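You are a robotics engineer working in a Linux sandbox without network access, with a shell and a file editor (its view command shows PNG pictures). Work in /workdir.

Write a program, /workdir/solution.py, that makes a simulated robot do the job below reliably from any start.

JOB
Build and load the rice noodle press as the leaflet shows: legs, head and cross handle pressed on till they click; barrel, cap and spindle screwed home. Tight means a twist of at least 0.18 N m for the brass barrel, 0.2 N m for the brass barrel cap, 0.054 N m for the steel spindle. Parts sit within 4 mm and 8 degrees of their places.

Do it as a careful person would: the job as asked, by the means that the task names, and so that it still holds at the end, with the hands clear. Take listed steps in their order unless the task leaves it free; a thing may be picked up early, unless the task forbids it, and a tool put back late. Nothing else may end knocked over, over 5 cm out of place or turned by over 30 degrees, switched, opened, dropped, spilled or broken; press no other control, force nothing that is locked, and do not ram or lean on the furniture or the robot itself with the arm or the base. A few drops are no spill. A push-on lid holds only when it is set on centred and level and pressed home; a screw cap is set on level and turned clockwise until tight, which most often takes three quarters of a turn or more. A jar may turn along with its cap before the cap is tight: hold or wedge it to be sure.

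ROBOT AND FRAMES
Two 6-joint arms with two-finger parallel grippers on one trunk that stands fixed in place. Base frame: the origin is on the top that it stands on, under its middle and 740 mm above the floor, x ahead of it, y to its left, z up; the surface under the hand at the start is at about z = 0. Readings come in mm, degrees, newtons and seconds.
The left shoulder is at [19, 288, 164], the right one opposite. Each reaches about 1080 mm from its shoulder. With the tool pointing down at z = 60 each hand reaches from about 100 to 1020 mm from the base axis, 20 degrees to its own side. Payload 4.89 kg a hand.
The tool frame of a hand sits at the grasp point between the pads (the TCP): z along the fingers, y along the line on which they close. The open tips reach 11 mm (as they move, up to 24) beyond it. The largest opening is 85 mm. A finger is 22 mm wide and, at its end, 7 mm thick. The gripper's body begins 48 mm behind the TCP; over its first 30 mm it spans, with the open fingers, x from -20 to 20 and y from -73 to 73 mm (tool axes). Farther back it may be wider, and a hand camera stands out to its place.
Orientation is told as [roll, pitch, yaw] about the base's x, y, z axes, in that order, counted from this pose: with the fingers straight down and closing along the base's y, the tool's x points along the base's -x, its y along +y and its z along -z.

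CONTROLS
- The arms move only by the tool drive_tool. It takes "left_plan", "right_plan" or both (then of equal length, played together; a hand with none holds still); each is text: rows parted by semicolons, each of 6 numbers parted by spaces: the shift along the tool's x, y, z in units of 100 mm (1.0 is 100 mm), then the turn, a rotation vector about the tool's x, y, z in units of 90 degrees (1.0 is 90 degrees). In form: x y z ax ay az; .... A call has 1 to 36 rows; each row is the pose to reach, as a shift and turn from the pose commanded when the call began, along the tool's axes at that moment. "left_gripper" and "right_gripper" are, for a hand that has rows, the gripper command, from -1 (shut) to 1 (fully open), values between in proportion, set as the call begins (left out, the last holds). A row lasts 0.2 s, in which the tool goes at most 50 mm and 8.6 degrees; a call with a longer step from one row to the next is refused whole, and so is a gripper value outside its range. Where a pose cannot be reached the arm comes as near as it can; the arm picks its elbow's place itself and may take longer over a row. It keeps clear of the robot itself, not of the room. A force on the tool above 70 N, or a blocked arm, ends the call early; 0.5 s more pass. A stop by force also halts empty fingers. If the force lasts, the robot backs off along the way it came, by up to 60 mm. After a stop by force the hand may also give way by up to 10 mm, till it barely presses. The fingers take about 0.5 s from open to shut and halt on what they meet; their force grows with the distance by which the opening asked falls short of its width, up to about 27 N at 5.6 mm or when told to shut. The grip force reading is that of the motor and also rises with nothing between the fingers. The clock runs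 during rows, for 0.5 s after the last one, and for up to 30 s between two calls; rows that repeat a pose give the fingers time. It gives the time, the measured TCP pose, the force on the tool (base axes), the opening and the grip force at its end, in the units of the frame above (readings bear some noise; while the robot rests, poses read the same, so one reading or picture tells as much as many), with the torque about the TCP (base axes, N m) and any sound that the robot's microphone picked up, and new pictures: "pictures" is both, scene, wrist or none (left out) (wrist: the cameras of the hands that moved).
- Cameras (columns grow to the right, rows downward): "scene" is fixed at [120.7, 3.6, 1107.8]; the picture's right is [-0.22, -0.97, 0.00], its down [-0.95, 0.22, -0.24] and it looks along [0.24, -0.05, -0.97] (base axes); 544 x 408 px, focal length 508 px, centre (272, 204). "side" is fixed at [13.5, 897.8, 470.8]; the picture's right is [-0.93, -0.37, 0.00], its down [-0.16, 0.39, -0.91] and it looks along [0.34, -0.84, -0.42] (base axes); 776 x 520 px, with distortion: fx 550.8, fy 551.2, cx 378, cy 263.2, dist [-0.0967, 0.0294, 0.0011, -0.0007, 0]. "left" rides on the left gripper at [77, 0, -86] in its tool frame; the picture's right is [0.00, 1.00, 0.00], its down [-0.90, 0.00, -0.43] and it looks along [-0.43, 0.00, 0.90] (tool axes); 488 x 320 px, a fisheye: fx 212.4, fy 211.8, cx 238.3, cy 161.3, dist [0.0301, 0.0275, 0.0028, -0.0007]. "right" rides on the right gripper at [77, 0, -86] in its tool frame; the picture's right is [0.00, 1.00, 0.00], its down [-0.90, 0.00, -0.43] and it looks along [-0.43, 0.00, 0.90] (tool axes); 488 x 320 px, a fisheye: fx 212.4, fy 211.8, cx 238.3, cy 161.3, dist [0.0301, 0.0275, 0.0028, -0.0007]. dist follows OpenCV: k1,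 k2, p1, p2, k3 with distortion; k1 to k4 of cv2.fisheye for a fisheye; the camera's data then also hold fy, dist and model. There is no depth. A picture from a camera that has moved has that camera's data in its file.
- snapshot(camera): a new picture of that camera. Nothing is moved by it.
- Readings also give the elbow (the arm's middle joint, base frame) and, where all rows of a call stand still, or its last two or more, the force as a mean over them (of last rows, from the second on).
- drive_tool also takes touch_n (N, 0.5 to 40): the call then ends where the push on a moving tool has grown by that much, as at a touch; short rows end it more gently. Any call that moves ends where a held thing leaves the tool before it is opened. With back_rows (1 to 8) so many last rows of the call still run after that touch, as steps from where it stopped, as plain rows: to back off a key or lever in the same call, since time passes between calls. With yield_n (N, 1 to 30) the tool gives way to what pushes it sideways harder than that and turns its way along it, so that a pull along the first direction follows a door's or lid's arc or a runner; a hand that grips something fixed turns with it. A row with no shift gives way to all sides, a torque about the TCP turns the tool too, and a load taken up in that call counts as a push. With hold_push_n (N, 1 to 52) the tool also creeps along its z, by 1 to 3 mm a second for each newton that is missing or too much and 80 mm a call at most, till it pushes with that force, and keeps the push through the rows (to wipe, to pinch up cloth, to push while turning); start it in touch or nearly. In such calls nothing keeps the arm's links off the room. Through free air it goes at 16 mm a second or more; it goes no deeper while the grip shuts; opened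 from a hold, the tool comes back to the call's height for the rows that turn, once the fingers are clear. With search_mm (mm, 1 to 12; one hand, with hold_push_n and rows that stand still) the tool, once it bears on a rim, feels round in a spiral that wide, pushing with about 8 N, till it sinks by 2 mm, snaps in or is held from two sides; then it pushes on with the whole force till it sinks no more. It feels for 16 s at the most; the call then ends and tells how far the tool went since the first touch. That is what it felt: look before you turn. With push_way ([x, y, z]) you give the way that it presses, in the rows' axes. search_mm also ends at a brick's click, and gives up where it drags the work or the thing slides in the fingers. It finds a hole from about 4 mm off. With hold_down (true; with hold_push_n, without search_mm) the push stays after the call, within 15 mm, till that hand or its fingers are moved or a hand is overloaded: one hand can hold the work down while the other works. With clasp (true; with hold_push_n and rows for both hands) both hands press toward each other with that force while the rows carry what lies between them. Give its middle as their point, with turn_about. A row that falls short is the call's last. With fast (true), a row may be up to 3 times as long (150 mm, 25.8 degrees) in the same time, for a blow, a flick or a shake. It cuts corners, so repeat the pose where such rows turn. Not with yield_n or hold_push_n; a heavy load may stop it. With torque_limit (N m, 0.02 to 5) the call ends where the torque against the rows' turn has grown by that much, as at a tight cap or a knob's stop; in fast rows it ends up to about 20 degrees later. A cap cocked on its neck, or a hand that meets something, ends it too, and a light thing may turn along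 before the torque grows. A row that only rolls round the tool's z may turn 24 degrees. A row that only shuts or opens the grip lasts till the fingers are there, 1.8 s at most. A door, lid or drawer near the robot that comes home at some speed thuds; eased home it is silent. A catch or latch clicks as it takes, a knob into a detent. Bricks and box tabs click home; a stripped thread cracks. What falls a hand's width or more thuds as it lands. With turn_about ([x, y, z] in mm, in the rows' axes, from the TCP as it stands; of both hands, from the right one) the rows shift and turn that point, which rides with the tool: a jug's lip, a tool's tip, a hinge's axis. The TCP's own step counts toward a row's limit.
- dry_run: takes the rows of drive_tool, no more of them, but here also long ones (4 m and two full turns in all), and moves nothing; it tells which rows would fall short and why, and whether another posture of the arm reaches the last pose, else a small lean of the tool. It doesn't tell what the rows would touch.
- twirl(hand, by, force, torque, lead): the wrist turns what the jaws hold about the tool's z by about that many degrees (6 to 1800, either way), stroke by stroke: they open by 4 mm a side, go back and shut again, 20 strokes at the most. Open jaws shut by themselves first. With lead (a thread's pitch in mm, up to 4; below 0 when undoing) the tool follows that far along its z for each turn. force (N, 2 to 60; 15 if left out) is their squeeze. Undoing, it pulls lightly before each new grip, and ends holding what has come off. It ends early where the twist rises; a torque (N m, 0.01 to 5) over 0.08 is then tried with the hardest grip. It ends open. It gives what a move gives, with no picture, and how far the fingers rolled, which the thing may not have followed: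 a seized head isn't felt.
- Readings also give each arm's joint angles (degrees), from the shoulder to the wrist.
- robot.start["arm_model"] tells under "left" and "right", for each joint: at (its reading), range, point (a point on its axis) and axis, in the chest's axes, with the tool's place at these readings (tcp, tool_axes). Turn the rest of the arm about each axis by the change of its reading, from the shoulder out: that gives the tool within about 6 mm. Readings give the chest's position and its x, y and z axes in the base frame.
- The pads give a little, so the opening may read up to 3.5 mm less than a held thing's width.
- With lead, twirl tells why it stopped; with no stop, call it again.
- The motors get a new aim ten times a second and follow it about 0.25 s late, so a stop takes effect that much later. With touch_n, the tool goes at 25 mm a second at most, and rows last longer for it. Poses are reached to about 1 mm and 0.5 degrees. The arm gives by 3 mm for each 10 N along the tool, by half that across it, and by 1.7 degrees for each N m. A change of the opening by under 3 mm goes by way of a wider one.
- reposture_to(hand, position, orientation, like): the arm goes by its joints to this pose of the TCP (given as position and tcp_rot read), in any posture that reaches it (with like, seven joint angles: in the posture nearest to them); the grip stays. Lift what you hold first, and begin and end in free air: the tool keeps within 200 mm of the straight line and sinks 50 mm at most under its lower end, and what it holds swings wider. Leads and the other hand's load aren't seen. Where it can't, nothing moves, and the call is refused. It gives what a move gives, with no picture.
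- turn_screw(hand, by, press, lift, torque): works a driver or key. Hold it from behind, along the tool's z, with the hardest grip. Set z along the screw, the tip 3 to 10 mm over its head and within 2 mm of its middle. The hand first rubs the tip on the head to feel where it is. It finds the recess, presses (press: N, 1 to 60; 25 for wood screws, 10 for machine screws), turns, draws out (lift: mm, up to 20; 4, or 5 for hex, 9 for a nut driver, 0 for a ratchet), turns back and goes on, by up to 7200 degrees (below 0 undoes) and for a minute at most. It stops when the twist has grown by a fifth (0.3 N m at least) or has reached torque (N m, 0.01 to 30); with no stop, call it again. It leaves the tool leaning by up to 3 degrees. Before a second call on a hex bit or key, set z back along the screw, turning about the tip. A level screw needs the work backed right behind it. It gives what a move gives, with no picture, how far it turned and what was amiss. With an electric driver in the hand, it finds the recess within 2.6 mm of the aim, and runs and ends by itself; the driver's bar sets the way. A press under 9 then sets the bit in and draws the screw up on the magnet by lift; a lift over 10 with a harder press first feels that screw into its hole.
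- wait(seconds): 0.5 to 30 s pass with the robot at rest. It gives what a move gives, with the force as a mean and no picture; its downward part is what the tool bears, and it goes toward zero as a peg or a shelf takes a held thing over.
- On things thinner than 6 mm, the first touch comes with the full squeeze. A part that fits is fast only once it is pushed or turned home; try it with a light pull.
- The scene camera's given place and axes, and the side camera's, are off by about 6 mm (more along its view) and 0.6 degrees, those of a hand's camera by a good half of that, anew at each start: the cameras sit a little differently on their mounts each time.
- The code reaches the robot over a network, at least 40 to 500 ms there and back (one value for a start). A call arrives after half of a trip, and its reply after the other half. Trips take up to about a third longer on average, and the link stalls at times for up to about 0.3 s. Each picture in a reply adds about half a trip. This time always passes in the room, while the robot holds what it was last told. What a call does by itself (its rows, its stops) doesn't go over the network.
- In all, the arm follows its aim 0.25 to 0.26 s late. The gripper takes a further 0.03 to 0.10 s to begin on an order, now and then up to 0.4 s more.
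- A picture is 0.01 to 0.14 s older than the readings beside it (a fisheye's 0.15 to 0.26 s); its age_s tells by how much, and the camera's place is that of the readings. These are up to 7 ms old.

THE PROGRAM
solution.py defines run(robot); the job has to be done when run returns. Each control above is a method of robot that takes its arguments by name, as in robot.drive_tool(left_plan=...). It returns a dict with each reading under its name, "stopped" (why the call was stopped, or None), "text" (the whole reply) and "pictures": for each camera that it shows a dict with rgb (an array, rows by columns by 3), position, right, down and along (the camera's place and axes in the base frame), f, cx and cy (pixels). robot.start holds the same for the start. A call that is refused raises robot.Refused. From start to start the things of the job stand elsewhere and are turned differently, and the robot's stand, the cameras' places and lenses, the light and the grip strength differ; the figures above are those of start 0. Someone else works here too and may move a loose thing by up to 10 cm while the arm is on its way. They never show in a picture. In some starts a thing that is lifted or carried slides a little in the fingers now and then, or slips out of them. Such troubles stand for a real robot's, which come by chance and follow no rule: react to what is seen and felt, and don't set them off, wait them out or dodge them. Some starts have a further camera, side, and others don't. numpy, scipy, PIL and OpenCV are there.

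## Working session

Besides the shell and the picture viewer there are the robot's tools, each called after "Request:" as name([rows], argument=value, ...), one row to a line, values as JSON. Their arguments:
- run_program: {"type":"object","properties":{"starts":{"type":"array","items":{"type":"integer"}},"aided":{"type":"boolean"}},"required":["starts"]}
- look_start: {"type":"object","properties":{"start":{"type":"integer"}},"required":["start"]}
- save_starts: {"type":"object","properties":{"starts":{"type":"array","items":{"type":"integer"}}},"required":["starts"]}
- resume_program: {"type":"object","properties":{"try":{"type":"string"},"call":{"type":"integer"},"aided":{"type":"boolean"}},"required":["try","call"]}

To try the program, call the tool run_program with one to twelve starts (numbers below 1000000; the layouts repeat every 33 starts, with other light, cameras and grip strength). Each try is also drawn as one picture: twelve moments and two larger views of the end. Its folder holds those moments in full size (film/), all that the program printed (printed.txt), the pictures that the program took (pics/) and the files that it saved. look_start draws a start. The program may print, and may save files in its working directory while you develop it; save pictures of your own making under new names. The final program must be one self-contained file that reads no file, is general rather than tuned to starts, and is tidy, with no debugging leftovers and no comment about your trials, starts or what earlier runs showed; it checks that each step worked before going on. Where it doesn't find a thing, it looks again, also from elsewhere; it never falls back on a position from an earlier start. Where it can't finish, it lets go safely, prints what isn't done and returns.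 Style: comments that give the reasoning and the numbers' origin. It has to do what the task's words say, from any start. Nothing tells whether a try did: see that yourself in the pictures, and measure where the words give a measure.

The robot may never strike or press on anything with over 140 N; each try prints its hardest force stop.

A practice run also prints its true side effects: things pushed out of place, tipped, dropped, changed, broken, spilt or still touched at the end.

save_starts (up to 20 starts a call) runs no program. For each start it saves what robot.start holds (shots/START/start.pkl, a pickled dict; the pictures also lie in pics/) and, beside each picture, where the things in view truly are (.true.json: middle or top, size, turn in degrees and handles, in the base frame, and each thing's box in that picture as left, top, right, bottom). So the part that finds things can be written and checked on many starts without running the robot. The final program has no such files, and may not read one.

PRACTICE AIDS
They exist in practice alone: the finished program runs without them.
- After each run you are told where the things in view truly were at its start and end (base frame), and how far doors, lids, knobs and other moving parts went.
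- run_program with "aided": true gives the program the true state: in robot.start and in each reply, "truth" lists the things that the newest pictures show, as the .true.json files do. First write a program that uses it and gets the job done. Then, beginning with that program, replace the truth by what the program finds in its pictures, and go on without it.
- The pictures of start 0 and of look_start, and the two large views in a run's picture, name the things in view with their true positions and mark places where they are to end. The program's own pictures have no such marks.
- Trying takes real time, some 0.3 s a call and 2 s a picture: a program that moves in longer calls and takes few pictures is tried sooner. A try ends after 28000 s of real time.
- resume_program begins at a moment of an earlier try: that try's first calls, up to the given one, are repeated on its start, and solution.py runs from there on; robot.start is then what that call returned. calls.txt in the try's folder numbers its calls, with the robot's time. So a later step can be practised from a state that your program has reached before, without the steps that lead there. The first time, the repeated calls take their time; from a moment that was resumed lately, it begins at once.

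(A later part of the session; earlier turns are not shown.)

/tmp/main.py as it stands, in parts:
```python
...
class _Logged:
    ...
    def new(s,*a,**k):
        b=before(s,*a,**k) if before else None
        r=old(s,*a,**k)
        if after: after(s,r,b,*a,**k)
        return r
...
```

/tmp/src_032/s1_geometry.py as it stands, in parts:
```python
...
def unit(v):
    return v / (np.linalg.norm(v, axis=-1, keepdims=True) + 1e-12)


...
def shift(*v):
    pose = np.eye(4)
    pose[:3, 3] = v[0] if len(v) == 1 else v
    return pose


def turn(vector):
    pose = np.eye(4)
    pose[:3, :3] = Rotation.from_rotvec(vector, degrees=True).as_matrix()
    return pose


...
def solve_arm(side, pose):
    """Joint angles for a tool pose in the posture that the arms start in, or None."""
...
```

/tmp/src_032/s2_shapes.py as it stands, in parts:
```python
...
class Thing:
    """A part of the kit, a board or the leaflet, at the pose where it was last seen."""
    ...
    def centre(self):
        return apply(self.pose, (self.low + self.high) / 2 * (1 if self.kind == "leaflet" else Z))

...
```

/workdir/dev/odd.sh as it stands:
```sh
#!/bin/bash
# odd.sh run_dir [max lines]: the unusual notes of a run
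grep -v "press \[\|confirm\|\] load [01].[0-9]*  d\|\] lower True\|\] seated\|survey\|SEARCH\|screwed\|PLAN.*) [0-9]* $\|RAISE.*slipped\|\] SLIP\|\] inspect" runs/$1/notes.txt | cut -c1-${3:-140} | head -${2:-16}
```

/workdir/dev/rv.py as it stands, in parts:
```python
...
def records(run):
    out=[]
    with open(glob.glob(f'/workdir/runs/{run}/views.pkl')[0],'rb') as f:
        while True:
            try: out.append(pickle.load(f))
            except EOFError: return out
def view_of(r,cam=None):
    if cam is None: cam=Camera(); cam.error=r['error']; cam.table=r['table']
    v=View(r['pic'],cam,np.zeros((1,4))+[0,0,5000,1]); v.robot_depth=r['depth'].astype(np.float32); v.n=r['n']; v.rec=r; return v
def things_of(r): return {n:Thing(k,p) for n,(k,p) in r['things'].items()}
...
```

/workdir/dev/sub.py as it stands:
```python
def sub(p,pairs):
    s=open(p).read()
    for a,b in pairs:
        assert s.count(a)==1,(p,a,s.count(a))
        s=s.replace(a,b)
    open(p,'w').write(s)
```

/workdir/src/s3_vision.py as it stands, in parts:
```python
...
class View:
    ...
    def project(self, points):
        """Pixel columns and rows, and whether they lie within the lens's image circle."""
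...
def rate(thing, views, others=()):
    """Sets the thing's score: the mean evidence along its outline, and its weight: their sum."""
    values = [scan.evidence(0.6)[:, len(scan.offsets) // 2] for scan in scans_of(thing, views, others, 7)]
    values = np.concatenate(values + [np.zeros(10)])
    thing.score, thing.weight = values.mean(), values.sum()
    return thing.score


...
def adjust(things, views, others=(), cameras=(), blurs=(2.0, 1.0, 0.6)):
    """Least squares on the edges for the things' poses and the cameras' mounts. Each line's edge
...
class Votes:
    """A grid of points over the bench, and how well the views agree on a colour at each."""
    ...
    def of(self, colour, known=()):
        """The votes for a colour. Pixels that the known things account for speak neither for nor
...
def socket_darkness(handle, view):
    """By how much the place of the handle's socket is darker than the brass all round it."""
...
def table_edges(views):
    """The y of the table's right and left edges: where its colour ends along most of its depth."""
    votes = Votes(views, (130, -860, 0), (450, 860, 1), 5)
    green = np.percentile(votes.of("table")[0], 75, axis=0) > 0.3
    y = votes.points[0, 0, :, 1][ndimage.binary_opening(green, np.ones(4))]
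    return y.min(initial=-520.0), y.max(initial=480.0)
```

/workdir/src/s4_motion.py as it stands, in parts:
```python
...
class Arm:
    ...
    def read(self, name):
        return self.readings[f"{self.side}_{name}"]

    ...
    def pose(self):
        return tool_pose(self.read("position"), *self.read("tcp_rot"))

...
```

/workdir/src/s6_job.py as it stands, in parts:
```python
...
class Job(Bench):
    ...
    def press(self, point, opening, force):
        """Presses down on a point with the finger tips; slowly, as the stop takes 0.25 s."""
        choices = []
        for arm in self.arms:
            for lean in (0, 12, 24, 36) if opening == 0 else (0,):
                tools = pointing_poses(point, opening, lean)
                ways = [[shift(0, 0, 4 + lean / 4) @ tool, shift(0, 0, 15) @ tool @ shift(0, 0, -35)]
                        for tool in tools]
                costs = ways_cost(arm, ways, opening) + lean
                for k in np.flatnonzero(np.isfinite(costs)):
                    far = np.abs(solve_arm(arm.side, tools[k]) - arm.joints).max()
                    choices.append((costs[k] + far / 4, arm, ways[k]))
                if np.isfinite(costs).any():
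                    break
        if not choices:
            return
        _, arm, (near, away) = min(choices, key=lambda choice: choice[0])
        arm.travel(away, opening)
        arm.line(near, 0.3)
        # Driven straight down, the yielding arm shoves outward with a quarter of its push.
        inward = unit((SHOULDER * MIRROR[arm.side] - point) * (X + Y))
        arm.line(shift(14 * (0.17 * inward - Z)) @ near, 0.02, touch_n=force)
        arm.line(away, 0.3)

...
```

```bash
cd /workdir; cat src/s4_motion.py
```

```text
# ---------------------------------------------------------------------------------- the room

# The camera mast between the arms, as capsules: foot, plate, pole.
MAST = [((0, 0, 0), (0, 0, 40), 52), ((-85, 0, 100), (52, 0, 100), 32),
        ((0, 0, 105), (-180, 0, 850), 20)]
BACK_WALL, SHELF_FRONT, SHELF_UNDER = 730.0, 400.0, 650.0
LEAFLET_TOP = 265.0
SAFE_HEIGHT = 95.0  # over the tallest loose part: the legs in their holders reach 86


class Room:
    """What the arms have to keep clear of. Until they are seen, walls and leaflet count as near."""

    def __init__(self):
        self.right_edge, self.left_edge = -520.0, 620.0
        self.things = {}

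    def fixed_distance(self, points):
        x, y, z = np.moveaxis(points, -1, 0)
        # A wall stands just behind the table's right edge; on the left lies another's work.
        distance = np.minimum(y - self.right_edge + 10, BACK_WALL - x)
        distance = np.minimum(distance, np.maximum(self.left_edge + 70 - y,
                                                   z - np.where(x > 440, LEAFLET_TOP, 130)))
        distance = np.minimum(distance, np.maximum(SHELF_FRONT - x, SHELF_UNDER - z))
        for start, end, radius in MAST:
            mast = capsule_distance(points, np.array(start, float), np.array(end, float), radius)
            distance = np.minimum(distance, mast - 8)
        leaflet = self.things.get("leaflet")
        pose, half_width = (leaflet.pose, 210) if leaflet else (shift(460, 0, 0), 400)
        x, y, z = np.moveaxis(apply(inverse(pose), points), -1, 0)
        slope = np.radians(LEAFLET_SLOPE)
        easel = np.maximum(np.maximum(z * np.cos(slope) - x * np.sin(slope), z - LEAFLET_TOP),
                           np.abs(y) - half_width)
        return np.minimum(distance, easel + 8)

    def thing_distance(self, points, radii, skip=()):
        """How far each row of spheres stays from the table and the things on it."""
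        distance = points[..., 2] - radii
        for name, thing in self.things.items():
            near = np.linalg.norm(points - thing.centre, axis=-1) < thing.radius + radii + 40
            if name not in skip and name != "leaflet" and near.any():
                sizes = np.broadcast_to(radii, near.shape)[near]
                distance[near] = np.minimum(distance[near],
                                            thing.distance(points[near], sizes + 30) - sizes)
        return distance.min(1)


# ---------------------------------------------------------------------------------- moving

ROW_MM, ROW_DEGREES, ROWS = 45.0, 8.0, 36  # just under what one row and one call may hold
CAMERA_PLACE = np.array([77.0, 0.0, -86.0])  # in the tool frame
SIGHT = np.array([-0.36, 0.0, 0.933])  # a line of sight well clear of the fingers
# The controller halts the hand some way off the robot; by dry_run, these margins to the foot,
# column, shoulder, upper arm and forearm, and to the other arm, keep out of that zone.
OWN_MARGINS, OTHER_MARGIN = {0: 28, 1: 37, 2: 27, 3: 35, 5: 15}, 37
PARK = solve_arm("right", tool_pose([290, -400, 540]))  # high, and short of the shelf


class Arm:
    """One arm: its readings, its commanded pose and moves that keep clear of the room."""

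    def __init__(self, robot, side, room, readings):
        self.robot, self.side, self.room, self.readings = robot, side, room, readings
        self.other = None
        self.camera = Camera()
        self.aim = self.pose
        self.load = None  # the name of the part in the fingers
        self.hold, self.width = np.eye(4), 0.0  # its pose in the tool frame, and between the pads
        self.random = np.random.default_rng(0)

    def read(self, name):
        return self.readings[f"{self.side}_{name}"]

    @property
    def pose(self):
        return tool_pose(self.read("position"), *self.read("tcp_rot"))

    @property
    def joints(self):
        return np.delete(self.read("joint angles"), 2)  # the third reading is no joint

    @property
    def opening(self):
        return float(np.clip(self.read("grip_width"), 0, FULL_OPEN))

    @property
    def parked(self):
        return np.abs(self.joints - PARK)[:5].max() < 3

    @property
    def downward(self):
        return [round(float(v), 4) for v in -self.aim[2, :3]]

    def twist(self, worth):
        """The torque that holds back a clockwise turn. One reading is off by 0.03 N m, so one that
        is worth knowing is taken three times."""
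        twists = [self.read("torque")[2]]
        while len(twists) < 3 and np.mean(twists) > max(worth, 0.06):
            twists.append(self.call("wait", seconds=0.5)[f"{self.side}_torque"][2])
        return np.mean(twists)

    def call(self, control, **arguments):
        """Calls a control and keeps its readings. Joints snap as they take and pop as they give,
        so the sounds tell how many of them hold: "clicked"."""
        reply = getattr(self.robot, control)(**arguments)
        self.readings.update(reply)
        heard = " ".join(line for line in reply["text"].splitlines() if line.startswith("heard"))
        for sound in re.findall("snap|pop", heard):
            self.readings["clicked"] = max(0, self.readings["clicked"] + (1 if sound == "snap" else -1))
        if self.load:
            self.room.things[self.load].pose = self.pose @ self.hold
        return reply

    def look(self):
        picture = self.call("snapshot", camera=self.side)["pictures"][self.side]
        spheres = []
        for arm in (self, self.other):
            hand = hand_spheres(arm.opening) + (0, 0, 0, 1.5)
            hand = hand[hand[:, 0] < 50] if arm is self else hand
            centres, radii = link_spheres(chain(arm.side, arm.joints)[1][:6 if arm is self else 9])
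            spheres += [np.c_[apply(arm.pose, hand[:, :3]), hand[:, 3]], np.c_[centres[0], radii]]
        return View(picture, self.camera, np.vstack(spheres))

    def clearance(self, joints, opening=None, skip=(), planning=False):
        """For each row of joints: the slack left over the margins to robot and room, the
        distance to the things, and the height. Plans count on the other arm being parked."""
        tool, links = chain(self.side, joints)
        hand = hand_spheres(self.opening if opening is None else opening)
        if self.load and not planning:
            load = Thing(self.room.things[self.load].kind, self.hold).surface(14.0)
            hand = np.vstack([hand, np.c_[load, np.ones(len(load))]])
        centres, radii = link_spheres(links[2:])
        carried = np.einsum("nij,kj->nki", tool[:, :3, :3], hand[:, :3]) + tool[:, None, :3, 3]
        centres, radii = np.concatenate([centres, carried], 1), np.r_[radii, hand[:, 3]]
        slack = (self.room.fixed_distance(centres) - radii).min(1) - 12
        for link, margin in OWN_MARGINS.items():
            start, end, radius = links[link]
            count = len(hand) + 5 * (link < 5)  # with the last wrist housing, which ends the links
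            apart = capsule_distance(centres[:, -count:], start[:, None], end[:, None], radius)
            slack = np.minimum(slack, (apart - radii[-count:]).min(1) - margin)
        tool, others = chain(self.other.side, PARK if planning else self.other.joints)
        others = [(a[0], b[0], r) for a, b, r in others]
        others.append((apply(tool[0], (0, 0, -80)), apply(tool[0], (0, 0, -30)), 95))
        for start, end, radius in others:
            apart = capsule_distance(centres, start, end, radius) - radii
            slack = np.minimum(slack, apart.min(1) - OTHER_MARGIN)
        # The larger a sphere, the rougher it stands for the real shape.
        things = self.room.thing_distance(centres, 1.15 * radii - 0.5, (self.load, *skip))
        return slack, things, (centres[..., 2] - radii).min(1)

    def route(self, goal, opening):
        """Joint angles along a free way to the goal: the shortest through a net of random poses,
        whose links are checked only as they are needed."""
        start = self.joints
        slack, things, height = self.clearance(np.array([start, goal]), opening)
        least = (min(0, slack.min()) - 1, min(25, 0.8 * things.min() - 1),
                 min(SAFE_HEIGHT, height.min() - 2))

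        def between(a, b, step):
            return np.linspace(a, b, int(np.abs(b - a).max() / step) + 2)

        def clear(rows):
            return np.all([v >= b for v, b in zip(self.clearance(rows, opening), least)], 0)

        def free(a, b):
            return all(clear(between(a, b, step)).all() for step in (12, 2))

        if free(start, goal):
            return between(start, goal, 0.5)
        ends = chain(self.side, np.array([start, goal]))[0]
        vias = [solve_arm(self.side, shift(0, 0, up) @ end @ shift(0, 0, -back))
                for end in ends for up, back in ((40, 0), (100, 0), (0, 50), (50, 50), (-150, 0))]
        for k in range(300):
            place = blend(*ends, self.random.uniform())[:3, 3] + 50 * Z
            place = place if k % 2 else (300, place[1], 260)  # the middle of the free room
            vias.append(solve_arm(self.side, tool_pose(place + self.random.normal(0, 70, 3),
                                                       *self.random.normal(0, 14, 2))))
            if vias[-1] is not None:
                vias[-1][5] = start[5] + (goal[5] - start[5]) * self.random.uniform()
        vias = np.array([start] + [via for via in vias if via is not None])
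        nodes = np.vstack([start, goal, vias[1:][clear(vias)[1:]][:90]])
        # Long links are seldom free, so they count for more; each corner costs a little too.
        lengths = np.linalg.norm((nodes[:, None] - nodes) * (1, 1, 1, 0.6, 0.6, 0.3), axis=-1)
        lengths, checked = lengths + lengths ** 2 / 200 + 6, set()
        for _ in range(500):
            before = csgraph.dijkstra(lengths, indices=1, return_predecessors=True)[1]
            if before[0] < 0:
                break
            way = [0]
            while way[-1] != 1:
                way.append(before[way[-1]])
            for a, b in zip(way, way[1:]):
                if (a, b) not in checked and not free(nodes[a], nodes[b]):
                    lengths[a, b] = lengths[b, a] = np.inf
                    break
                checked.add((a, b))
            else:
                return np.vstack([between(nodes[a], nodes[b], 0.5) for a, b in zip(way, way[1:])])
        raise Trouble(f"the {self.side} arm finds no free way")

    def drive(self, poses, opening=None, **options):
        """One call of drive_tool through the poses; keeps track of the commanded pose."""
        steps = [inverse(self.aim) @ pose for pose in poses]
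        rows = [np.r_[step[:3, 3] / 100, turn_of(step) / 90] for step in steps]
        options[f"{self.side}_plan"] = "; ".join(" ".join(f"{v:.5f}" for v in r) for r in rows)
        if opening is not None:
            options[f"{self.side}_gripper"] = float(np.clip(opening / FULL_OPEN * 2 - 1, -1, 1))
        reply = self.call("drive_tool", **options)
        astray = gap(self.pose, poses[-1]) > 7 + 0.3 * np.linalg.norm(self.read("contact_force")) \
            or turn_between(self.pose, poses[-1]) > 3 \
            or "out of reach" in reply["text"]
        reply["arrived"] = not (reply["stopped"] or astray)
        self.aim = poses[-1] if reply["arrived"] and "hold_push_n" not in options else self.pose
        if "left the tool" in reply["text"] and self.load:
            raise Slipped(f"the {self.load} has slipped out of the fingers")
        return reply

    def play(self, path, speed=1.0, rest=1, opening=None, **options):
        """Drives along a finely sampled path of poses, easing in and out."""
        steps = [max(gap(a, b) / ROW_MM, turn_between(a, b) / ROW_DEGREES)
                 for a, b in zip(path, path[1:])]
        done = np.r_[0, np.cumsum(steps)] + 1e-9 * np.arange(len(path))
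        count = 1
        while True:
            k = np.arange(count)
            sizes = speed * np.minimum(1, np.minimum((k + 1) / 3, (count - k) / 4))
            if sizes.sum() >= done[-1]:
                break
            count += 1
        marks = np.interp(np.cumsum(sizes) / sizes.sum() * done[-1], done, np.arange(len(path)))
        lows = np.minimum(marks.astype(int), len(path) - 2)
        poses = [blend(path[low], path[low + 1], mark - low) for low, mark in zip(lows, marks)]
        poses += poses[-1:] * rest
        while True:
            count = 1  # a call's rows are rotation vectors, so it turns by less than half a turn
            while count < min(ROWS, len(poses)) and turn_between(self.aim, poses[count]) < 170:
                count += 1
            reply = self.drive(poses[:count], opening, **options)
            poses, opening = poses[count:], None
            if not poses or not reply["arrived"]:
                return reply

    def line(self, goal, speed=1.0, **options):
        return self.play([self.aim, goal], speed, **options)

    def roll(self, angle, sink=0.0):
        """Turns the tool about its own z while it goes along it; such rows may turn 24 degrees."""
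        calls = int(abs(angle) / 178) + 1
        for _ in range(calls):
            shares = np.linspace(0, 1 / calls, int(abs(angle) / calls / 22) + 2)[1:]
            reply = self.drive([self.aim @ shift(share * sink * Z) @ turn(share * angle * Z)
                                for share in shares])
        return reply

    def go_to(self, joints, opening=None):
        """Goes to these joint angles through free air."""
        for _ in range(3):
            way = self.route(joints, self.opening if opening is None else max(opening, self.opening))
            path = [self.aim, *chain(self.side, way)[0][min(2, len(way) - 1):]]
            if self.play(path, rest=2, opening=opening)["arrived"]:
                return
        raise Trouble(f"the {self.side} arm is stopped on its way")

    def travel(self, goal, opening=None):
        """Goes to a pose through free air, once the other arm is parked."""
        joints = solve_arm(self.side, goal)
        if joints is None:
            raise Trouble(f"a pose is out of the {self.side} arm's reach")
        self.other.park()
        self.go_to(joints, opening)

    def park(self):
        if not self.parked:
            self.go_to(PARK)

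    def settle(self, goal, within=0.6):
        """The joints stick by a few mm after a move; small nudges take that out. The height
        matters half as much as the rest."""
        for _ in range(3):
            miss = inverse(self.pose) @ goal
            off = np.linalg.norm((goal - self.pose)[:3, 3] * (1, 1, 0.5))
            if off < within and np.linalg.norm(turn_of(miss)) < 0.6:
                break
            nudge = blend(np.eye(4), miss, 0.7)
            if np.linalg.norm(turn_of(miss)) < 0.45:
                nudge[:3, :3] = np.eye(3)
            self.line(self.aim @ nudge, 0.1, rest=0)

    def set_opening(self, opening):
        return self.drive([self.aim], opening)

    def back_off(self, distance=70.0):
        """Draws the hand back along its fingers, as far as that is free."""
        for share in (1, 0.7, 0.4):
            goal = self.aim @ shift(0, 0, -share * distance)
            joints = solve_arm(self.side, goal)
            if joints is not None and self.clearance(joints)[0][0] > -3:
                return self.line(goal, 0.4, rest=2)
        return self.line(shift(0, 0, 0.6 * distance) @ self.aim, 0.4, rest=2)

    def viewpoint(self, target, seen_from, distance, along):
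        """The cost and the tool pose of a look at the target: along a given line, or else from a
        direction well apart from those in seen_from."""
        choices = []
        for yaw, pitch in itertools.product(range(0, 360, 20), (0, 15, 30, 45, -15, -30)):
            pose = tool_pose(np.zeros(3), 0, pitch, yaw)
            sight = pose[:3, :3] @ SIGHT
            pose[:3, 3] = target - distance * sight - pose[:3, :3] @ CAMERA_PLACE
            pose[:3, 3] -= sight * max(0, (SAFE_HEIGHT + 30 - pose[2, 3]) / -sight[2])
            joints = solve_arm(self.side, pose)
            if joints is not None:
                apart = min((angle_between(sight, old) for old in seen_from), default=45)
                cost = 12 * angle_between(sight, along) if along is not None \
                    else 8 * max(0, 36 - apart) + 4 * max(0, angle_between(sight, -Z) - 35)
                choices.append((cost + np.abs(joints - self.joints).max() + abs(pitch), pose, joints))
        choices.sort(key=lambda choice: choice[0])
        for cost, pose, joints in choices:
            slack, things, _ = self.clearance(joints, FULL_OPEN, planning=True)
            sight = np.linspace(apply(pose, CAMERA_PLACE), target, 20)[:-3]
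            links = chain(self.side, joints)[1][:4] + chain(self.other.side, PARK)[1]
            hidden = any(capsule_distance(sight, a[0], b[0], r).min() < 10 for a, b, r in links)
            if slack[0] > 0 and things[0] > 25 and not hidden \
                    and self.room.fixed_distance(sight).min() > 0 \
                    and self.room.thing_distance(sight[None], np.zeros(1))[0] > 0:
                return cost + 60 * (not self.other.parked), pose
        return np.inf, None
```

```bash
cd /workdir; python3 - <<'E'
from PIL import Image
import glob
ims=[]
for s in (11,1,19,31):
    f=glob.glob(f'/workdir/shots/{s}/pics/*scene.png')[0]; ims.append(Image.open(f).convert('RGB'))
W=Image.new('RGB',(1088,816))
for i,im in enumerate(ims): W.paste(im,(544*(i%2),408*(i//2)))
W.save('/tmp/a.png')
E
```

```text
(no output)
```

View /tmp/a.png

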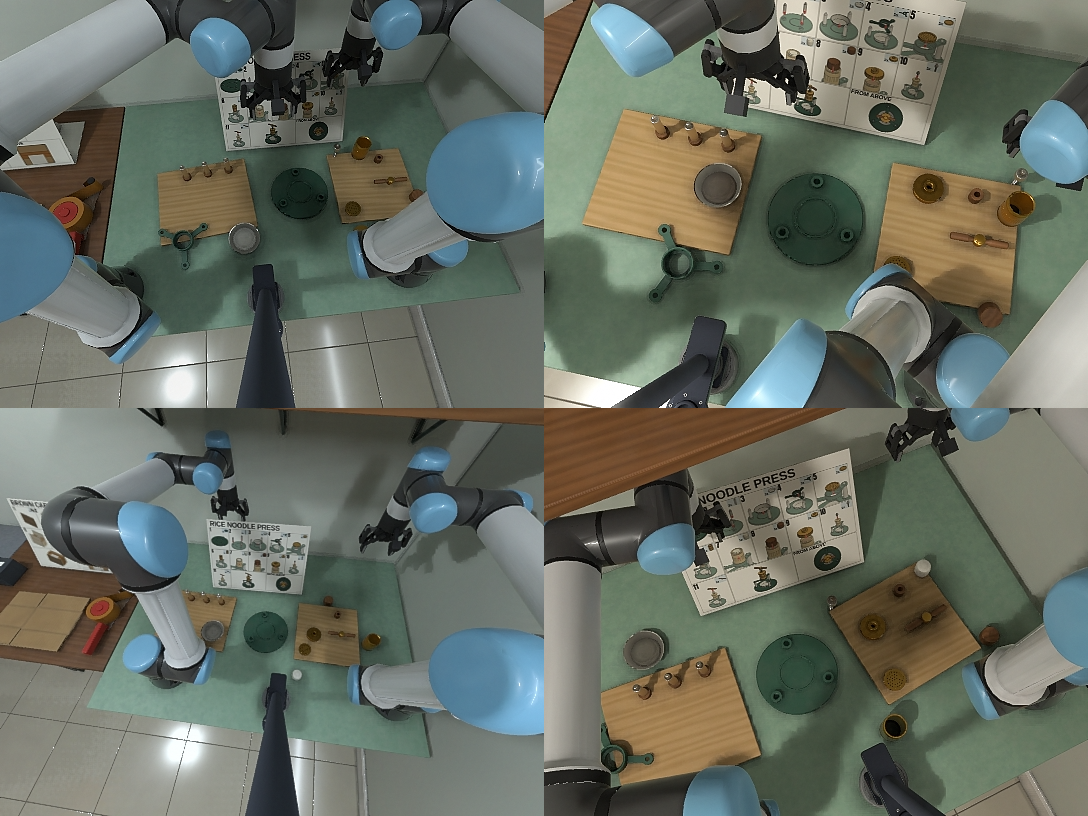

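```bash
cd /workdir; cat > /tmp/e.py <<'E'
exec(open('/workdir/dev/sub.py').read())
sub('src/s3_vision.py',[('''    """The y of the table's right and left edges: where its colour ends along most of its depth."""
    votes = Votes(views, (130, -860, 0), (450, 860, 1), 5)
    green = np.percentile(votes.of("table")[0], 75, axis=0) > 0.3
    y = votes.points[0, 0, :, 1][ndimage.binary_opening(green, np.ones(4))]
    return y.min(initial=-520.0), y.max(initial=480.0)''','''    """The y of the table's right edge, where its colour ends along most of its depth, and of its
    left edge, which the boards often hide, a little under 1.2 m from there."""
    votes = Votes(views, (130, -860, 0), (450, -400, 1), 5)
    green = np.percentile(votes.of("table")[0], 75, axis=0) > 0.3
    right = votes.points[0, 0, :, 1][ndimage.binary_opening(green, np.ones(4))].min(initial=-520.0)
    return right, right + 1170''')])
sub('src/s6_job.py',[('solve_arm(arm.side, tools[k]) - arm.joints','solve_arm(arm.side, ways[k][1]) - arm.joints')])
E
python3 /tmp/e.py; for s in 21 23; do echo == $s; grep TORT runs/033_start$s/notes.txt; dev/odd.sh 033_start$s 40 170; done
```

```text
== 21
[0|0] TORTURE {'head': (3, 0.28851416703808863), 'barrel': (3, 0.8738250165002173), 'piston': (3, 0.7841678953712601), 'cap': (3, 0.6388357030461946), 'handle': (2, 0.3030063403880151)}
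[0|0] TORTURE {'head': (3, 0.28851416703808863), 'barrel': (3, 0.8738250165002173), 'piston': (3, 0.7841678953712601), 'cap': (3, 0.6388357030461946), 'handle': (2, 0.303
[129|248] !! ['heard: thud']
[130|250] DROPPED head [358.9 293.9 148.2] base [347.6  26.3   9.4]
[135|258] found head [322.8 354.5  22.9] 0.77 tilt 0 err[ 0.1  0.2 -1.1] tilt 0/0
[224|449] DROPPED barrel [350.2  29.  173.6] base [347.7  26.3   9.2]
[235|478] NOT SEATED barrel err[ 14.2 122.    8.1] tilt 0/90 calls 9 clicked 4
[239|485] found barrel [336.9 -94.8  22.3] 1.27 tilt 88 err[ 0.9 -1.8 -3.7] tilt 88/90
[375|738] !! ['heard: thud, thud']
[376|739] DROPPED piston [343.6  15.  207.9] base [347.7  26.2   9.1]
[391|771] NOT SEATED piston err[-200.4  183.4   -5.9] tilt 13/129 calls 13 clicked 4
[399|785] found piston [ 542.7 -154.9   24.1] 1.29 tilt 37 err[-4.3  2.1  1.1] tilt 37/129
[405|800]   as_seen spindle -0.02 moved 7.7 err[-23.7  37.3  22. ] tilt 0/80
[409|807] found spindle [ 508.  -175.1    9.7] 1.14 tilt 82 err[ 1.  -0.1 -0.3] tilt 82/80
[440|863] !! ['heard: thud']
[441|864] DROPPED cap [364.5   0.1 202.7] base [347.6  26.    9.2]
[452|887] NOT SEATED cap err[-41.5  88.1   1. ] tilt 2/0 calls 9 clicked 4
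[456|894] found cap [406.5 -89.5  11. ] 0.91 tilt 0 err[ 0.5 -1.5 -0. ] tilt 0/0
[676|1347] DROPPED handle [ 319.3 -322.2   88.1] base [347.8  26.    9.2]
[681|1354] found handle [ 320.7 -321.6   26.7] 1.08 tilt 0 err[ 0.7  0.4 -0.3] tilt 0/0
[693|1396] PLAN handle right ((30, 4), 0, 60, 0) 120 STAGE
[701|1441] ASIDE handle
[711|1463] found handle [ 385.5 -211.8   20.7] 0.95 tilt 179 err[0.5 0.2 0.7] tilt 179/180
[721|1503] PLAN handle right ((-30, 4), 0, 90, 0) 74 STAGE
[728|1547] ASIDE handle
[738|1568] found handle [ 359.4 -206.1   21.9] 1.03 tilt 178 err[ 0.4 -0.1  1.9] tilt 178/180
[747|1604] PLAN handle right ((-30, 4), 0, 90, 0) 75 STAGE
[756|1657] ASIDE handle
[766|1678] found handle [ 364.4 -197.6   21.6] 1.05 tilt 177 err[ 0.4 -0.6  1.6] tilt 177/180
[775|1706] PLAN handle right ((30, 4), 0, 90, 0) 73 STAGE
[783|1751] ASIDE handle
[793|1774] found handle [ 362.7 -210.4   20.3] 1.02 tilt 179 err[ 0.7 -0.4  0.3] tilt 179/180
[802|1808] PLAN handle right ((30, 4), 180, -90, 0) 73 STAGE
[811|1858] ASIDE handle
[821|1880] found handle [ 362.8 -194.9   21.3] 0.94 tilt 177 err[-0.2  0.1  1.3] tilt 177/180
[830|1913] PLAN handle right ((-30, 4), 180, -90, 0) 75 STAGE
[839|1963] ASIDE handle
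[849|1984] found handle [ 347.4 -199.1   21.3] 0.99 tilt 176 err[ 0.4 -0.1  1.3] tilt 176/180
[858|2016] PLAN handle right ((30, 4), 180, -90, 0) 74 STAGE
[866|2066] ASIDE handle
[872|2079] RAISE the handle would not go into its place
== 23
[0|0] TORTURE {'leg 1': (3, 0.30772389381735676), 'dough': (3, 0.9187351113455541), 'handle': (2, 0.5578199389511882)}
[0|0] TORTURE {'leg 1': (3, 0.30772389381735676), 'dough': (3, 0.9187351113455541), 'handle': (2, 0.5578199389511882)}
[46|124] DROPPED leg 1 [431.2 122.3 123.3] base [342.5  33.9   9.8]
[51|132] found leg 1 [429.6 194.3  48. ] 0.85 tilt 0 err[ 0.6 -0.7 -0. ] tilt 0/0
[83|196] !! ['stopped in row 7 (left hand): the held thing left the tool; the commanded pose is now the measured one']
[88|204] found leg 2 [424.8 303.9  47.9] 0.70 tilt 0 err[ 0.8 -0.1 -2.1] tilt 0/0
[118|264] !! ['stopped in row 7 (left hand): the held thing left the tool; the commanded pose is now the measured one']
[123|272] found leg 3 [425.4 373.7  47.9] 0.74 tilt 0 err[ 0.4 -0.3 -2.1] tilt 0/0
[156|345] !! ['stopped in row 2 (left hand): the held thing left the tool; the commanded pose is now the measured one']
[161|354] found dish [200.  280.6  19.9] 1.33 tilt 19 err[ 1.  -0.4 -0.1] tilt 19/19
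[316|674] DROPPED dough [344.2  36.4 214.9] base [343.2  34.    9.2]
[327|703] NOT SEATED dough err[   2.2    1.4 -141.8] tilt 0/48 calls 9 clicked 4
[372|822] !! ["left hand out of reach, approached as far as the arm can: row 13 (row 13: the arm would meet the robot's body; short by 12.0 mm and 1.0 degrees)"]
[373|823] !! ["left hand out of reach, approached as far as the arm can: row 1 (row 1: the arm would meet the robot's body; short by 6.0 mm and 0.0 degrees)"]
[374|824] !! ["left hand out of reach, approached as far as the arm can: row 1 (row 1: the arm would meet the robot's body; short by 6.0 mm and 0.0 degrees)"]
[374|824] RAISE the left arm is stopped on its way
[374|824] TROUBLE []
[421|948] !! ["left hand out of reach, approached as far as the arm can: row 13 (row 13: the arm would meet the robot's body; short by 8.0 mm and 1.0 degrees)"]
[422|950] !! ["left hand out of reach, approached as far as the arm can: row 1 (row 1: the arm would meet the robot's body; short by 8.0 mm and 1.0 degrees)"]
[423|950] !! ["left hand out of reach, approached as far as the arm can: row 1 (row 1: the arm would meet the robot's body; short by 8.0 mm and 1.0 degrees)"]
[423|950] RAISE the left arm is stopped on its way
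[423|950] TROUBLE []
[427|959] found dough [401.   89.3  17.4] 0.49 tilt 87 err[  59.    54.3 -141.6] tilt 87/48
[477|1100] !! ["left hand out of reach, approached as far as the arm can: row 13 (row 13: the arm would meet the robot's body; short by 11.0 mm and 1.0 degrees)"]
[478|1101] !! ["left hand out of reach, approached as far as the arm can: row 1 (row 1: the arm would meet the robot's body; short by 11.0 mm and 1.0 degrees)"]
[479|1102] !! ["left hand out of reach, approached as far as the arm can: row 1 (row 1: the arm would meet the robot's body; short by 6.0 mm and 1.0 degrees)"]
[479|1102] RAISE the left arm is stopped on its way
[479|1102] TROUBLE []
[525|1227] !! ["left hand out of reach, approached as far as the arm can: row 13 (row 13: the arm would meet the robot's body; short by 9.0 mm and 1.0 degrees)"]
[526|1228] !! ["left hand out of reach, approached as far as the arm can: row 1 (row 1: the arm would meet the robot's body; short by 9.0 mm and 1.0 degrees)"]
[527|1229] !! ["left hand out of reach, approached as far as the arm can: row 1 (row 1: the arm would meet the robot's body; short by 10.0 mm and 1.0 degrees)"]
[527|1229] RAISE the left arm is stopped on its way
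[527|1229] TROUBLE []
[573|1355] !! ["left hand out of reach, approached as far as the arm can: row 13 (row 13: the arm would meet the robot's body; short by 8.0 mm and 1.0 degrees)"]
[574|1356] !! ["left hand out of reach, approached as far as the arm can: row 1 (row 1: the arm would meet the robot's body; short by 10.0 mm and 1.0 degrees)"]
[575|1357] !! ["left hand out of reach, approached as far as the arm can: row 1 (row 1: the arm would meet the robot's body; short by 9.0 mm and 1.0 degrees)"]
[575|1357] RAISE the left arm is stopped on its way
[575|1357] TROUBLE []
[621|1475] !! ["left hand out of reach, approached as far as the arm can: row 13 (row 13: the arm would meet the robot's body; short by 12.0 mm and 1.0 degrees)"]
[622|1476] !! ["left hand out of reach, approached as far as the arm can: row 1 (row 1: the arm would meet the robot's body; short by 6.0 mm and 1.0 degrees)"]
[623|1477] !! ["left hand out of reach, approached as far as the arm can: row 1 (row 1: the arm would meet the robot's body; short by 12.0 mm and 1.0 degrees)"]
```

```bash
cd /workdir; grep -n "handle" runs/033_start21/notes.txt | sed -n 3,16p | cut -c1-200; echo; grep -n "handle" runs/033_start17/notes.txt | cut -c1-200 | tail -22; sed -n '/^def \(handle\|solid\)/,+3p' src/s2_shapes.py; grep -n '"handle"' -A3 src/s2_shapes.py
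```

```text
145:[664|1322] PLAN handle right ((9, 6), 0, 0, 0) 14 
146:[667|1335] confirm handle 0.98 moved 0.2 err[ 0.5  0.4 -0.4] tilt 0/0
147:[676|1347] DROPPED handle [ 319.3 -322.2   88.1] base [347.8  26.    9.2]
148:[676|1347] RAISE the handle has slipped out of the fingers
149:[676|1347] SLIP [('handle', array([ 319.3, -322. ,  107.5]))]
150:[677|1349] SEARCH handle
151:[681|1354] found handle [ 320.7 -321.6   26.7] 1.08 tilt 0 err[ 0.7  0.4 -0.3] tilt 0/0
152:[693|1396] inspect handle 0.00 tilt 180 err[0.9 0.2 1.6] tilt 180/0
153:[693|1396] PLAN handle right ((30, 4), 0, 60, 0) 120 STAGE
154:[695|1430] confirm handle 0.72 moved 0.2 err[0.8 0.5 1.5] tilt 180/0
155:[701|1441] ASIDE handle
157:[707|1455] SEARCH handle
158:[711|1463] found handle [ 385.5 -211.8   20.7] 0.95 tilt 179 err[0.5 0.2 0.7] tilt 179/180
159:[721|1503] inspect handle 0.00 tilt 180 err[0.1 0.5 1.1] tilt 180/180

1:[0|0] TORTURE {'piston': (3, 0.7813444413266217), 'handle': (2, 0.2765003588095407)}
2:[36|79] survey -570.0 480.0 doubted set() [array([-1.2, -0.5, -3.3, -0.1, -0.2,  0.2]), array([ 0.6, -1.2, -0.6,  0.1, -0.1,  0.3])] leaflet [607.  -3. 132.] 1.44; base [312.  13.  10.] 0.95; left b
103:[515|1137] PLAN handle right ((9, 6), 0, 0, 0) 14 
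104:[517|1143] confirm handle 1.06 moved 0.2 err[-0.2  0.8 -0.6] tilt 0/0
105:[526|1159] DROPPED handle [ 316.9 -311.8   88. ] base [312.3  13.7   8.7]
106:[526|1159] RAISE the handle has slipped out of the fingers
107:[526|1159] SLIP [('handle', array([ 316.9, -311.9,  107.4]))]
108:[527|1162] SEARCH handle
109:[531|1168] found handle [ 315.5 -311.5   26.7] 1.03 tilt 0 err[-0.5  0.5 -0.3] tilt 0/0
110:[543|1217] inspect handle 0.00 tilt 180 err[0.1 0.3 1.4] tilt 180/0
111:[543|1217] PLAN handle right ((30, 4), 15, 60, 0) 119 STAGE
112:[545|1251] confirm handle 0.64 moved 0.5 err[0.  0.3 1.9] tilt 180/0
113:[553|1267] ASIDE handle
115:[559|1283] SEARCH handle
116:[563|1292] found handle [ 361.3 -245.9   22.9] 0.91 tilt 92 err[-0.7 -0.9 -0.1] tilt 92/90
117:[572|1323] inspect handle 0.00 tilt 90 err[-0.5 -0.9  0.3] tilt 90/90
118:[572|1323] PLAN handle right ((30, 4), 90, 90, 0) 91 
119:[574|1331] confirm handle 1.04 moved 0.3 err[-0.3 -0.8  0.1] tilt 90/90
123:[590|1366] seated handle err[ 0.7  0.8 -2. ] tilt 0/0 calls 1 clicked 5
128:    "handle": [Lathe("brass", [(4.5, 0), (10.9, 0), (10.9, 15.6), (0, 15.6), (0, 10), (4.5, 10)], bevel=1.5)]
129-    + [Lathe("brown", [(0, 10), (4.5, 10), (4.5, 17), (6.6, 22), (6.6, 55), (0, 55)],
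130-             shift(0, 0, 9) @ turn(way * Y), 2) for way in (-90, 90)],
131-    "left board": [Block("board", (-130.2, -150.2, 1.5), (130.2, 150.2, 12), bevel=1.5)]
```

```bash
cd /workdir; sed -n 1,80p dev/ds.py | grep -n "def crop\|def sheet" -A8 | head -40; cat > /tmp/t.py <<'E'
exec(open('/workdir/dev/rv.py').read())
ims=[]
for run,n in (('033_start21',693),('033_start17',543),('033_start21',721),('033_start21',747),('033_start17',572)):
    R=[r for r in records(run) if r['n']<=n][-2:]
    for r in R:
        v=view_of(r); h=things_of(r)['handle']
        bar=h.pose[:3,0]; aside=unit(np.cross(Z,bar)); level=shift(h.centre); level[:3,:3]=np.array([bar,aside,np.cross(bar,aside)]).T
        d=[]
        for roll in (0,90,180,270):
            t=Thing('handle',level@turn(roll*X)@shift(-h.high/2*Z)); t.play=np.diag([2,2,2,1,1,3]); adjust([t],[v]); d.append((round(float(socket_darkness(t,v)),2),round(float(rate(t,[v])),2)))
        print(run,r['n'],d)
        c,rr,_=v.project(h.centre[None]); c,rr=int(c[0]),int(rr[0])
        im=np.asarray(r['pic']['rgb'])[max(0,rr-30):rr+30,max(0,c-30):c+30]; ims.append(cv2.resize(im,(240,240),interpolation=cv2.INTER_CUBIC))
cv2.imwrite('/tmp/a.png',np.vstack([np.hstack(ims[0::2]),np.hstack(ims[1::2])])[...,::-1])
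E
python3 /tmp/t.py
```

```text
27:def crop(view,thing,others=(),n=300,size=None,draw=True,more=()):
28-    c=thing.centre; a=unit(c-view.eye); r=unit(np.cross(a,Z if abs(a[2])<.97 else X)); d=np.cross(a,r); size=size or 2.1*thing.radius
29-    g=(np.arange(n)-n/2+.5)*size/n
30-    u,v,_=view.project(c+g[None,:,None]*r+g[:,None,None]*d)
31-    im=np.clip(cv2.remap(view.rgb,u,v,cv2.INTER_CUBIC)-6,0,255).astype(np.uint8).copy()
32-    if draw:
33-      for th in (thing,*more):
34-        p,out,t,b,_=th.outline(view.eye,size/n*5); k=view.sees(p,others); p,b=p[k],b[k]
35-        q=view.eye+(p-view.eye)*((c-view.eye)@a/((p-view.eye)@a))[:,None]-c
--
39:def sheet(ims,cols,path):
40-    while len(ims)%cols: ims=ims+[np.zeros_like(ims[0])]
41-    Image.fromarray(np.vstack([np.hstack(ims[i:i+cols]) for i in range(0,len(ims),cols)])).save(path)
42-FILES=sorted(glob.glob('/workdir/runs/011_*/data.pkl'))
43-np.set_printoptions(precision=2,suppress=True,linewidth=150,legacy='1.25')
44-def calibrated(f,redo=False):
45-    views,cams,things=dataset(f); c='/tmp/cal_'+f.split('/')[-2]+'.pkl'
46-    if redo or not os.path.exists(c):
47-        big=[t for t in things if t.kind in('base','left board','right board')]
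033_start21 689 [(-inf, 0.94), (-inf, 0.71), (-0.35, 0.67), (-0.19, 0.82)]
033_start21 693 [(-inf, 1.17), (-0.27, 0.89), (0.06, 0.73), (-inf, 0.85)]
033_start17 539 [(-inf, 1.16), (-inf, 0.9), (-0.15, 0.84), (-0.17, 0.96)]
033_start17 543 [(-inf, 0.98), (-0.2, 0.83), (0.02, 0.71), (-inf, 0.75)]
033_start21 718 [(-inf, 0.69), (-inf, 0.75), (0.94, 0.77), (-0.11, 0.58)]
033_start21 721 [(-inf, 0.89), (-0.03, 0.79), (0.36, 0.93), (-inf, 0.96)]
033_start21 744 [(-inf, 1.06), (-inf, 1.12), (0.55, 1.05), (-0.02, 0.91)]
033_start21 747 [(-inf, 0.75), (-0.16, 0.69), (0.8, 0.77), (-inf, 0.72)]
033_start17 569 [(-inf, 0.86), (-inf, 1.12), (-0.16, 0.87), (-0.08, 0.85)]
033_start17 572 [(-inf, 0.86), (0.17, 0.9), (-0.84, 0.71), (-inf, 0.78)]
```

View /tmp/a.png

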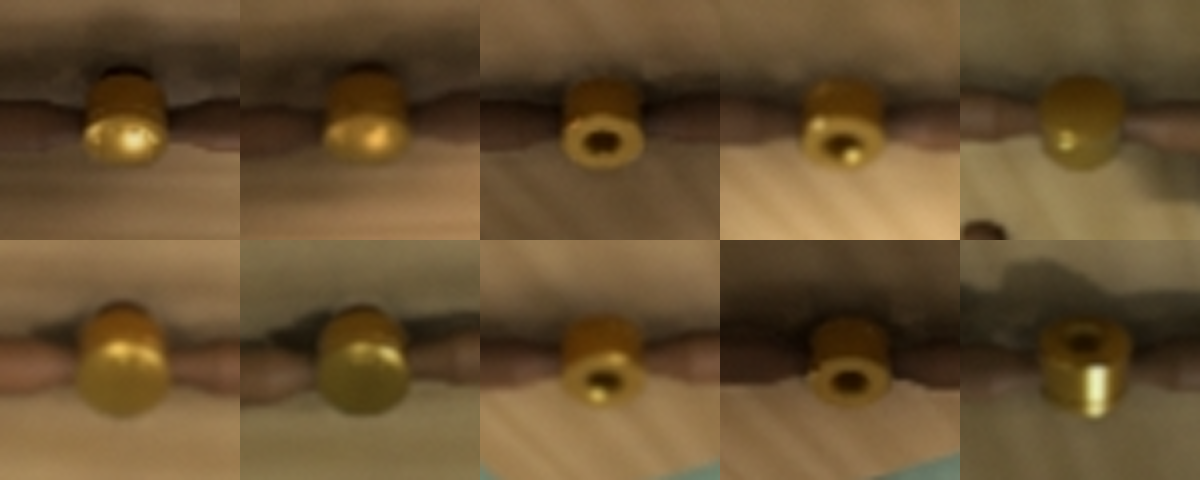

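```bash
cd /workdir; awk '/^#72[2-9] |^#73[0-4] /' runs/033_start21/log.txt | cut -c1-230; for s in 26; do echo == $s; grep TORT runs/033_start$s/notes.txt | head -1; dev/odd.sh 033_start$s 60 150; done
```

```text
#722 t=1536.7 r32.3 drive right_plan=17r[-0.496 -0.299 0.459 0.255 0.269 0.944] right_gripper=-0.3129411764705883 | [412.6, -224.0, 110.2] [-0.2, 0.1, -27.4] F[0.2, 0.5, -0.3] T0.01 w29.4 f0.0 
#723 t=None r1.7 snaps camera=right 
#724 t=1538.7 r1.9 drive right_plan=3r[-0.00649 -0.00087 0.151 -0.00086 0.001 -0.00037] | [412.2, -224.1, 95.2] [-0.2, 0.1, -27.4] F[-0.1, -0.3, 0.7] T0.01 w29.4 f0.0 
#725 t=1542.0 r3.8 drive touch_n=6 right_plan=12r[-0 0 0.55 -0 0 -0] | [412.5, -225.1, 40.4] [-0.2, 0.1, -27.4] F[0.0, -0.2, 0.1] T0.02 w29.4 f0.1 
#726 t=1543.0 r1.7 drive right_plan=1r[0 0 0 0 0 0] right_gripper=-1.0 | [412.5, -225.1, 40.4] [-0.2, 0.1, -27.4] F[-1.0, -0.3, 1.4] T-0.01 w14.4 f26.7 
#727 t=1544.6 r2.7 drive right_plan=5r[0.00048 -0.00067 -0.2 0 0 0] | [412.4, -225.4, 59.9] [-0.2, 0.1, -27.4] F[0.5, -0.4, -0.8] T0.01 w14.4 f27.2 
#728 t=1546.6 r3.3 drive right_plan=7r[0.00167 -0.00236 -0.7 0 0 0] | [412.3, -223.8, 129.8] [-0.2, 0.0, -27.4] F[0.3, -0.4, 0.0] T-0.01 w14.4 f26.8 
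#729 t=1550.8 r6.8 drive right_plan=14r[0.273 0.144 0.0487 0.72 0.0169 0.0294] | [394.4, -198.7, 124.3] [-64.8, 0.1, -30.1] F[-0.1, 0.4, -0.6] T0.0 w14.0 f26.6 
#730 t=None r1.9 snaps camera=right 
#731 t=1553.2 r3.9 drive right_plan=7r[0.00239 0.408 0.193 0.00998 0.00193 -0.00212] | [392.4, -199.3, 80.0] [-65.6, 0.2, -30.1] F[0.3, -0.1, -0.8] T0.02 w14.0 f27.0 
#732 t=1556.2 r5.1 drive touch_n=3 right_plan=12r[-0.00094 0.201 0.0898 0 0 0] | [393.9, -198.8, 57.8] [-65.6, 0.2, -30.1] F[0.5, 0.6, -0.3] T-0.01 w14.0 f26.9 
#733 t=1557.4 r1.6 drive right_plan=1r[0 0 0 0 0 0] right_gripper=-0.4541176470588235 | [394.0, -198.8, 57.8] [-65.9, 0.5, -30.1] F[-0.1, 0.8, 0.4] T0.0 w22.9 f0.1 
#734 t=1559.8 r2.6 drive right_plan=9r[-0 0 -0.7 0 0 0] | [427.0, -143.7, 86.5] [-65.9, 0.5, -30.1] F[-0.3, 0.1, 0.6] T-0.01 w23.0 f0.1 
== 26
[0|0] TORTURE {'leg 3': (3, 0.48160330740341306), 'dish': (3, 0.5612587912831903), 'spindle': (3, 0.5967466096766145)}
[0|0] TORTURE {'leg 3': (3, 0.48160330740341306), 'dish': (3, 0.5612587912831903), 'spindle': (3, 0.5967466096766145)}
[81|184] DROPPED leg 3 [382.7  90.6 120.1] base [328.4  28.2  10. ]
[92|209] NOT SEATED leg 3 err[-29.3 -39.4  21. ] tilt 0/106 calls 9 clicked 2
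[96|216] found leg 3 [412.9 130.2  13.8] 0.86 tilt 76 err[ 0.9  0.2 -1.2] tilt 76/106
[149|338] GRIP FAILED 0.0 [-0.2  0.1  0.2]
[155|349] found dish [318.9 243.8  21. ] 1.23 tilt 0 err[ 0.9 -0.2  0. ] tilt 0/0
[165|382] !! ['heard: thud']
[166|383] DROPPED dish [339.1  49.1  83.4] base [328.6  28.2   9.9]
[179|420] NOT SEATED dish err[-18.9 -37.9  -7.7] tilt 5/5 calls 11 clicked 2
[183|426] found dish [358.9  88.1  37.8] 0.74 tilt 175 err[ 0.9  1.1 17.8] tilt 175/5
[187|436] SHOVE dish
[196|494] found dish [390.9 105.6  14.7] 1.28 tilt 10 err[-0.1 -0.4 -1.3] tilt 10/11
[262|638] lower False calls 2 xyz [ 0.5 -1.1  4.8] clicked 0
[269|660] lower False calls 2 xyz [ 1.7 -0.3  3.4] clicked 1
[277|690] lower False calls 2 xyz [ 0.8 -1.2  3.3] clicked 0
[278|692] ASIDE head
[288|711] found head [298.3 261.2  23. ] 0.79 tilt 0 err[ 0.3  0.2 -1. ] tilt 0/0
[373|910] lower False calls 2 xyz [ 1.5 -0.6 19.6] clicked 1
[380|922] lower False calls 2 xyz [ 0.9  1.8 19. ] clicked 2
[388|935] lower False calls 2 xyz [ 0.8  0.5 19. ] clicked 2
[389|937] ASIDE disc
[399|956] found disc [340.1 180.2  15. ] 1.28 tilt 0 err[ 0.1 -0.8 -0. ] tilt 0/0
[419|1002] lower False calls 2 xyz [-1.  -3.7 21.3] clicked 1
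[426|1020] lower False calls 2 xyz [ 5.3 -0.3 21.4] clicked 0
[435|1035] lower False calls 2 xyz [-3.5  0.1 21.1] clicked 1
[436|1037] ASIDE disc
[446|1056] found disc [339.2 180.6  14.9] 1.24 tilt 0 err[ 0.2  0.6 -0.1] tilt 0/0
[450|1067] SHOVE disc
[462|1116] found disc [356.3 137.4  13.2] 1.32 tilt 7 err[ 0.3 -0.6 -0.8] tilt 7/5
[485|1163] lower False calls 2 xyz [ 0.7  3.6 19.8] clicked 1
[493|1179] lower False calls 2 xyz [ 0.2 -3.6 20.4] clicked 1
[503|1195] lower False calls 2 xyz [-1.2 -2.2 19.9] clicked 0
[504|1197] ASIDE disc
[514|1217] found disc [339.  179.9  14.8] 1.16 tilt 0 err[-0.  -0.1 -0.2] tilt 0/0
[516|1224] SHOVE disc
[524|1259] found disc [361.4 141.1  11.6] 1.27 tilt 2 err[ 0.4  0.1 -2.4] tilt 2/8
[543|1304] lower False calls 2 xyz [-2.8 -2.8 20.9] clicked 1
[550|1317] lower False calls 2 xyz [-0.5 -1.5 20.4] clicked 1
[558|1334] lower False calls 2 xyz [ 0.8 -2.9 20.3] clicked 0
[559|1337] ASIDE disc
[569|1355] found disc [339.6 178.9  14.9] 1.18 tilt 0 err[-0.4  0.9 -0.1] tilt 0/0
[571|1361] SHOVE disc
[579|1401] found disc [349.4 136.1  14.3] 1.24 tilt 5 err[0.4 0.1 0.3] tilt 5/4
[601|1446] lower False calls 2 xyz [-0.4  1.7 20.3] clicked 0
[611|1462] lower False calls 2 xyz [ 1.4  0.4 20.3] clicked 0
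[621|1478] lower False calls 2 xyz [ 1.7 -1.5 20.8] clicked 1
[622|1480] ASIDE disc
[632|1499] found disc [338.7 180.2  14.9] 1.22 tilt 0 err[-0.3  0.2 -0.1] tilt 0/0
[636|1510] SHOVE disc
[644|1548] found disc [351.8 137.9  13.8] 1.26 tilt 5 err[-0.2 -0.1 -0.2] tilt 5/5
[664|1592] !! ['stopped in row 3 (left hand): the held thing left the tool; the commanded pose is now the measured one']
[729|1736] lower False calls 2 xyz [-2.4  0.8 10.4] clicked 0
[736|1754] lower False calls 2 xyz [-3.1  1.3 10.4] clicked 0
[859|2026] lower False calls 2 xyz [-0.7  1.4 61.7] clicked 1
[942|2224] lower False calls 2 xyz [ 1.  -1.7 38.9] clicked 1
[952|2239] lower False calls 2 xyz [-0.4 -1.  38.7] clicked 0
[959|2251] lower False calls 2 xyz [ 0.  -0.2 38.9] clicked 1
[960|2253] ASIDE piston
[970|2272] found piston [439.2 -40.7  13. ] 1.34 tilt 0 err[-0.8 -0.7  0. ] tilt 0/0
[988|2311] lower False calls 2 xyz [ 2.   5.4 31.6] clicked 1
```

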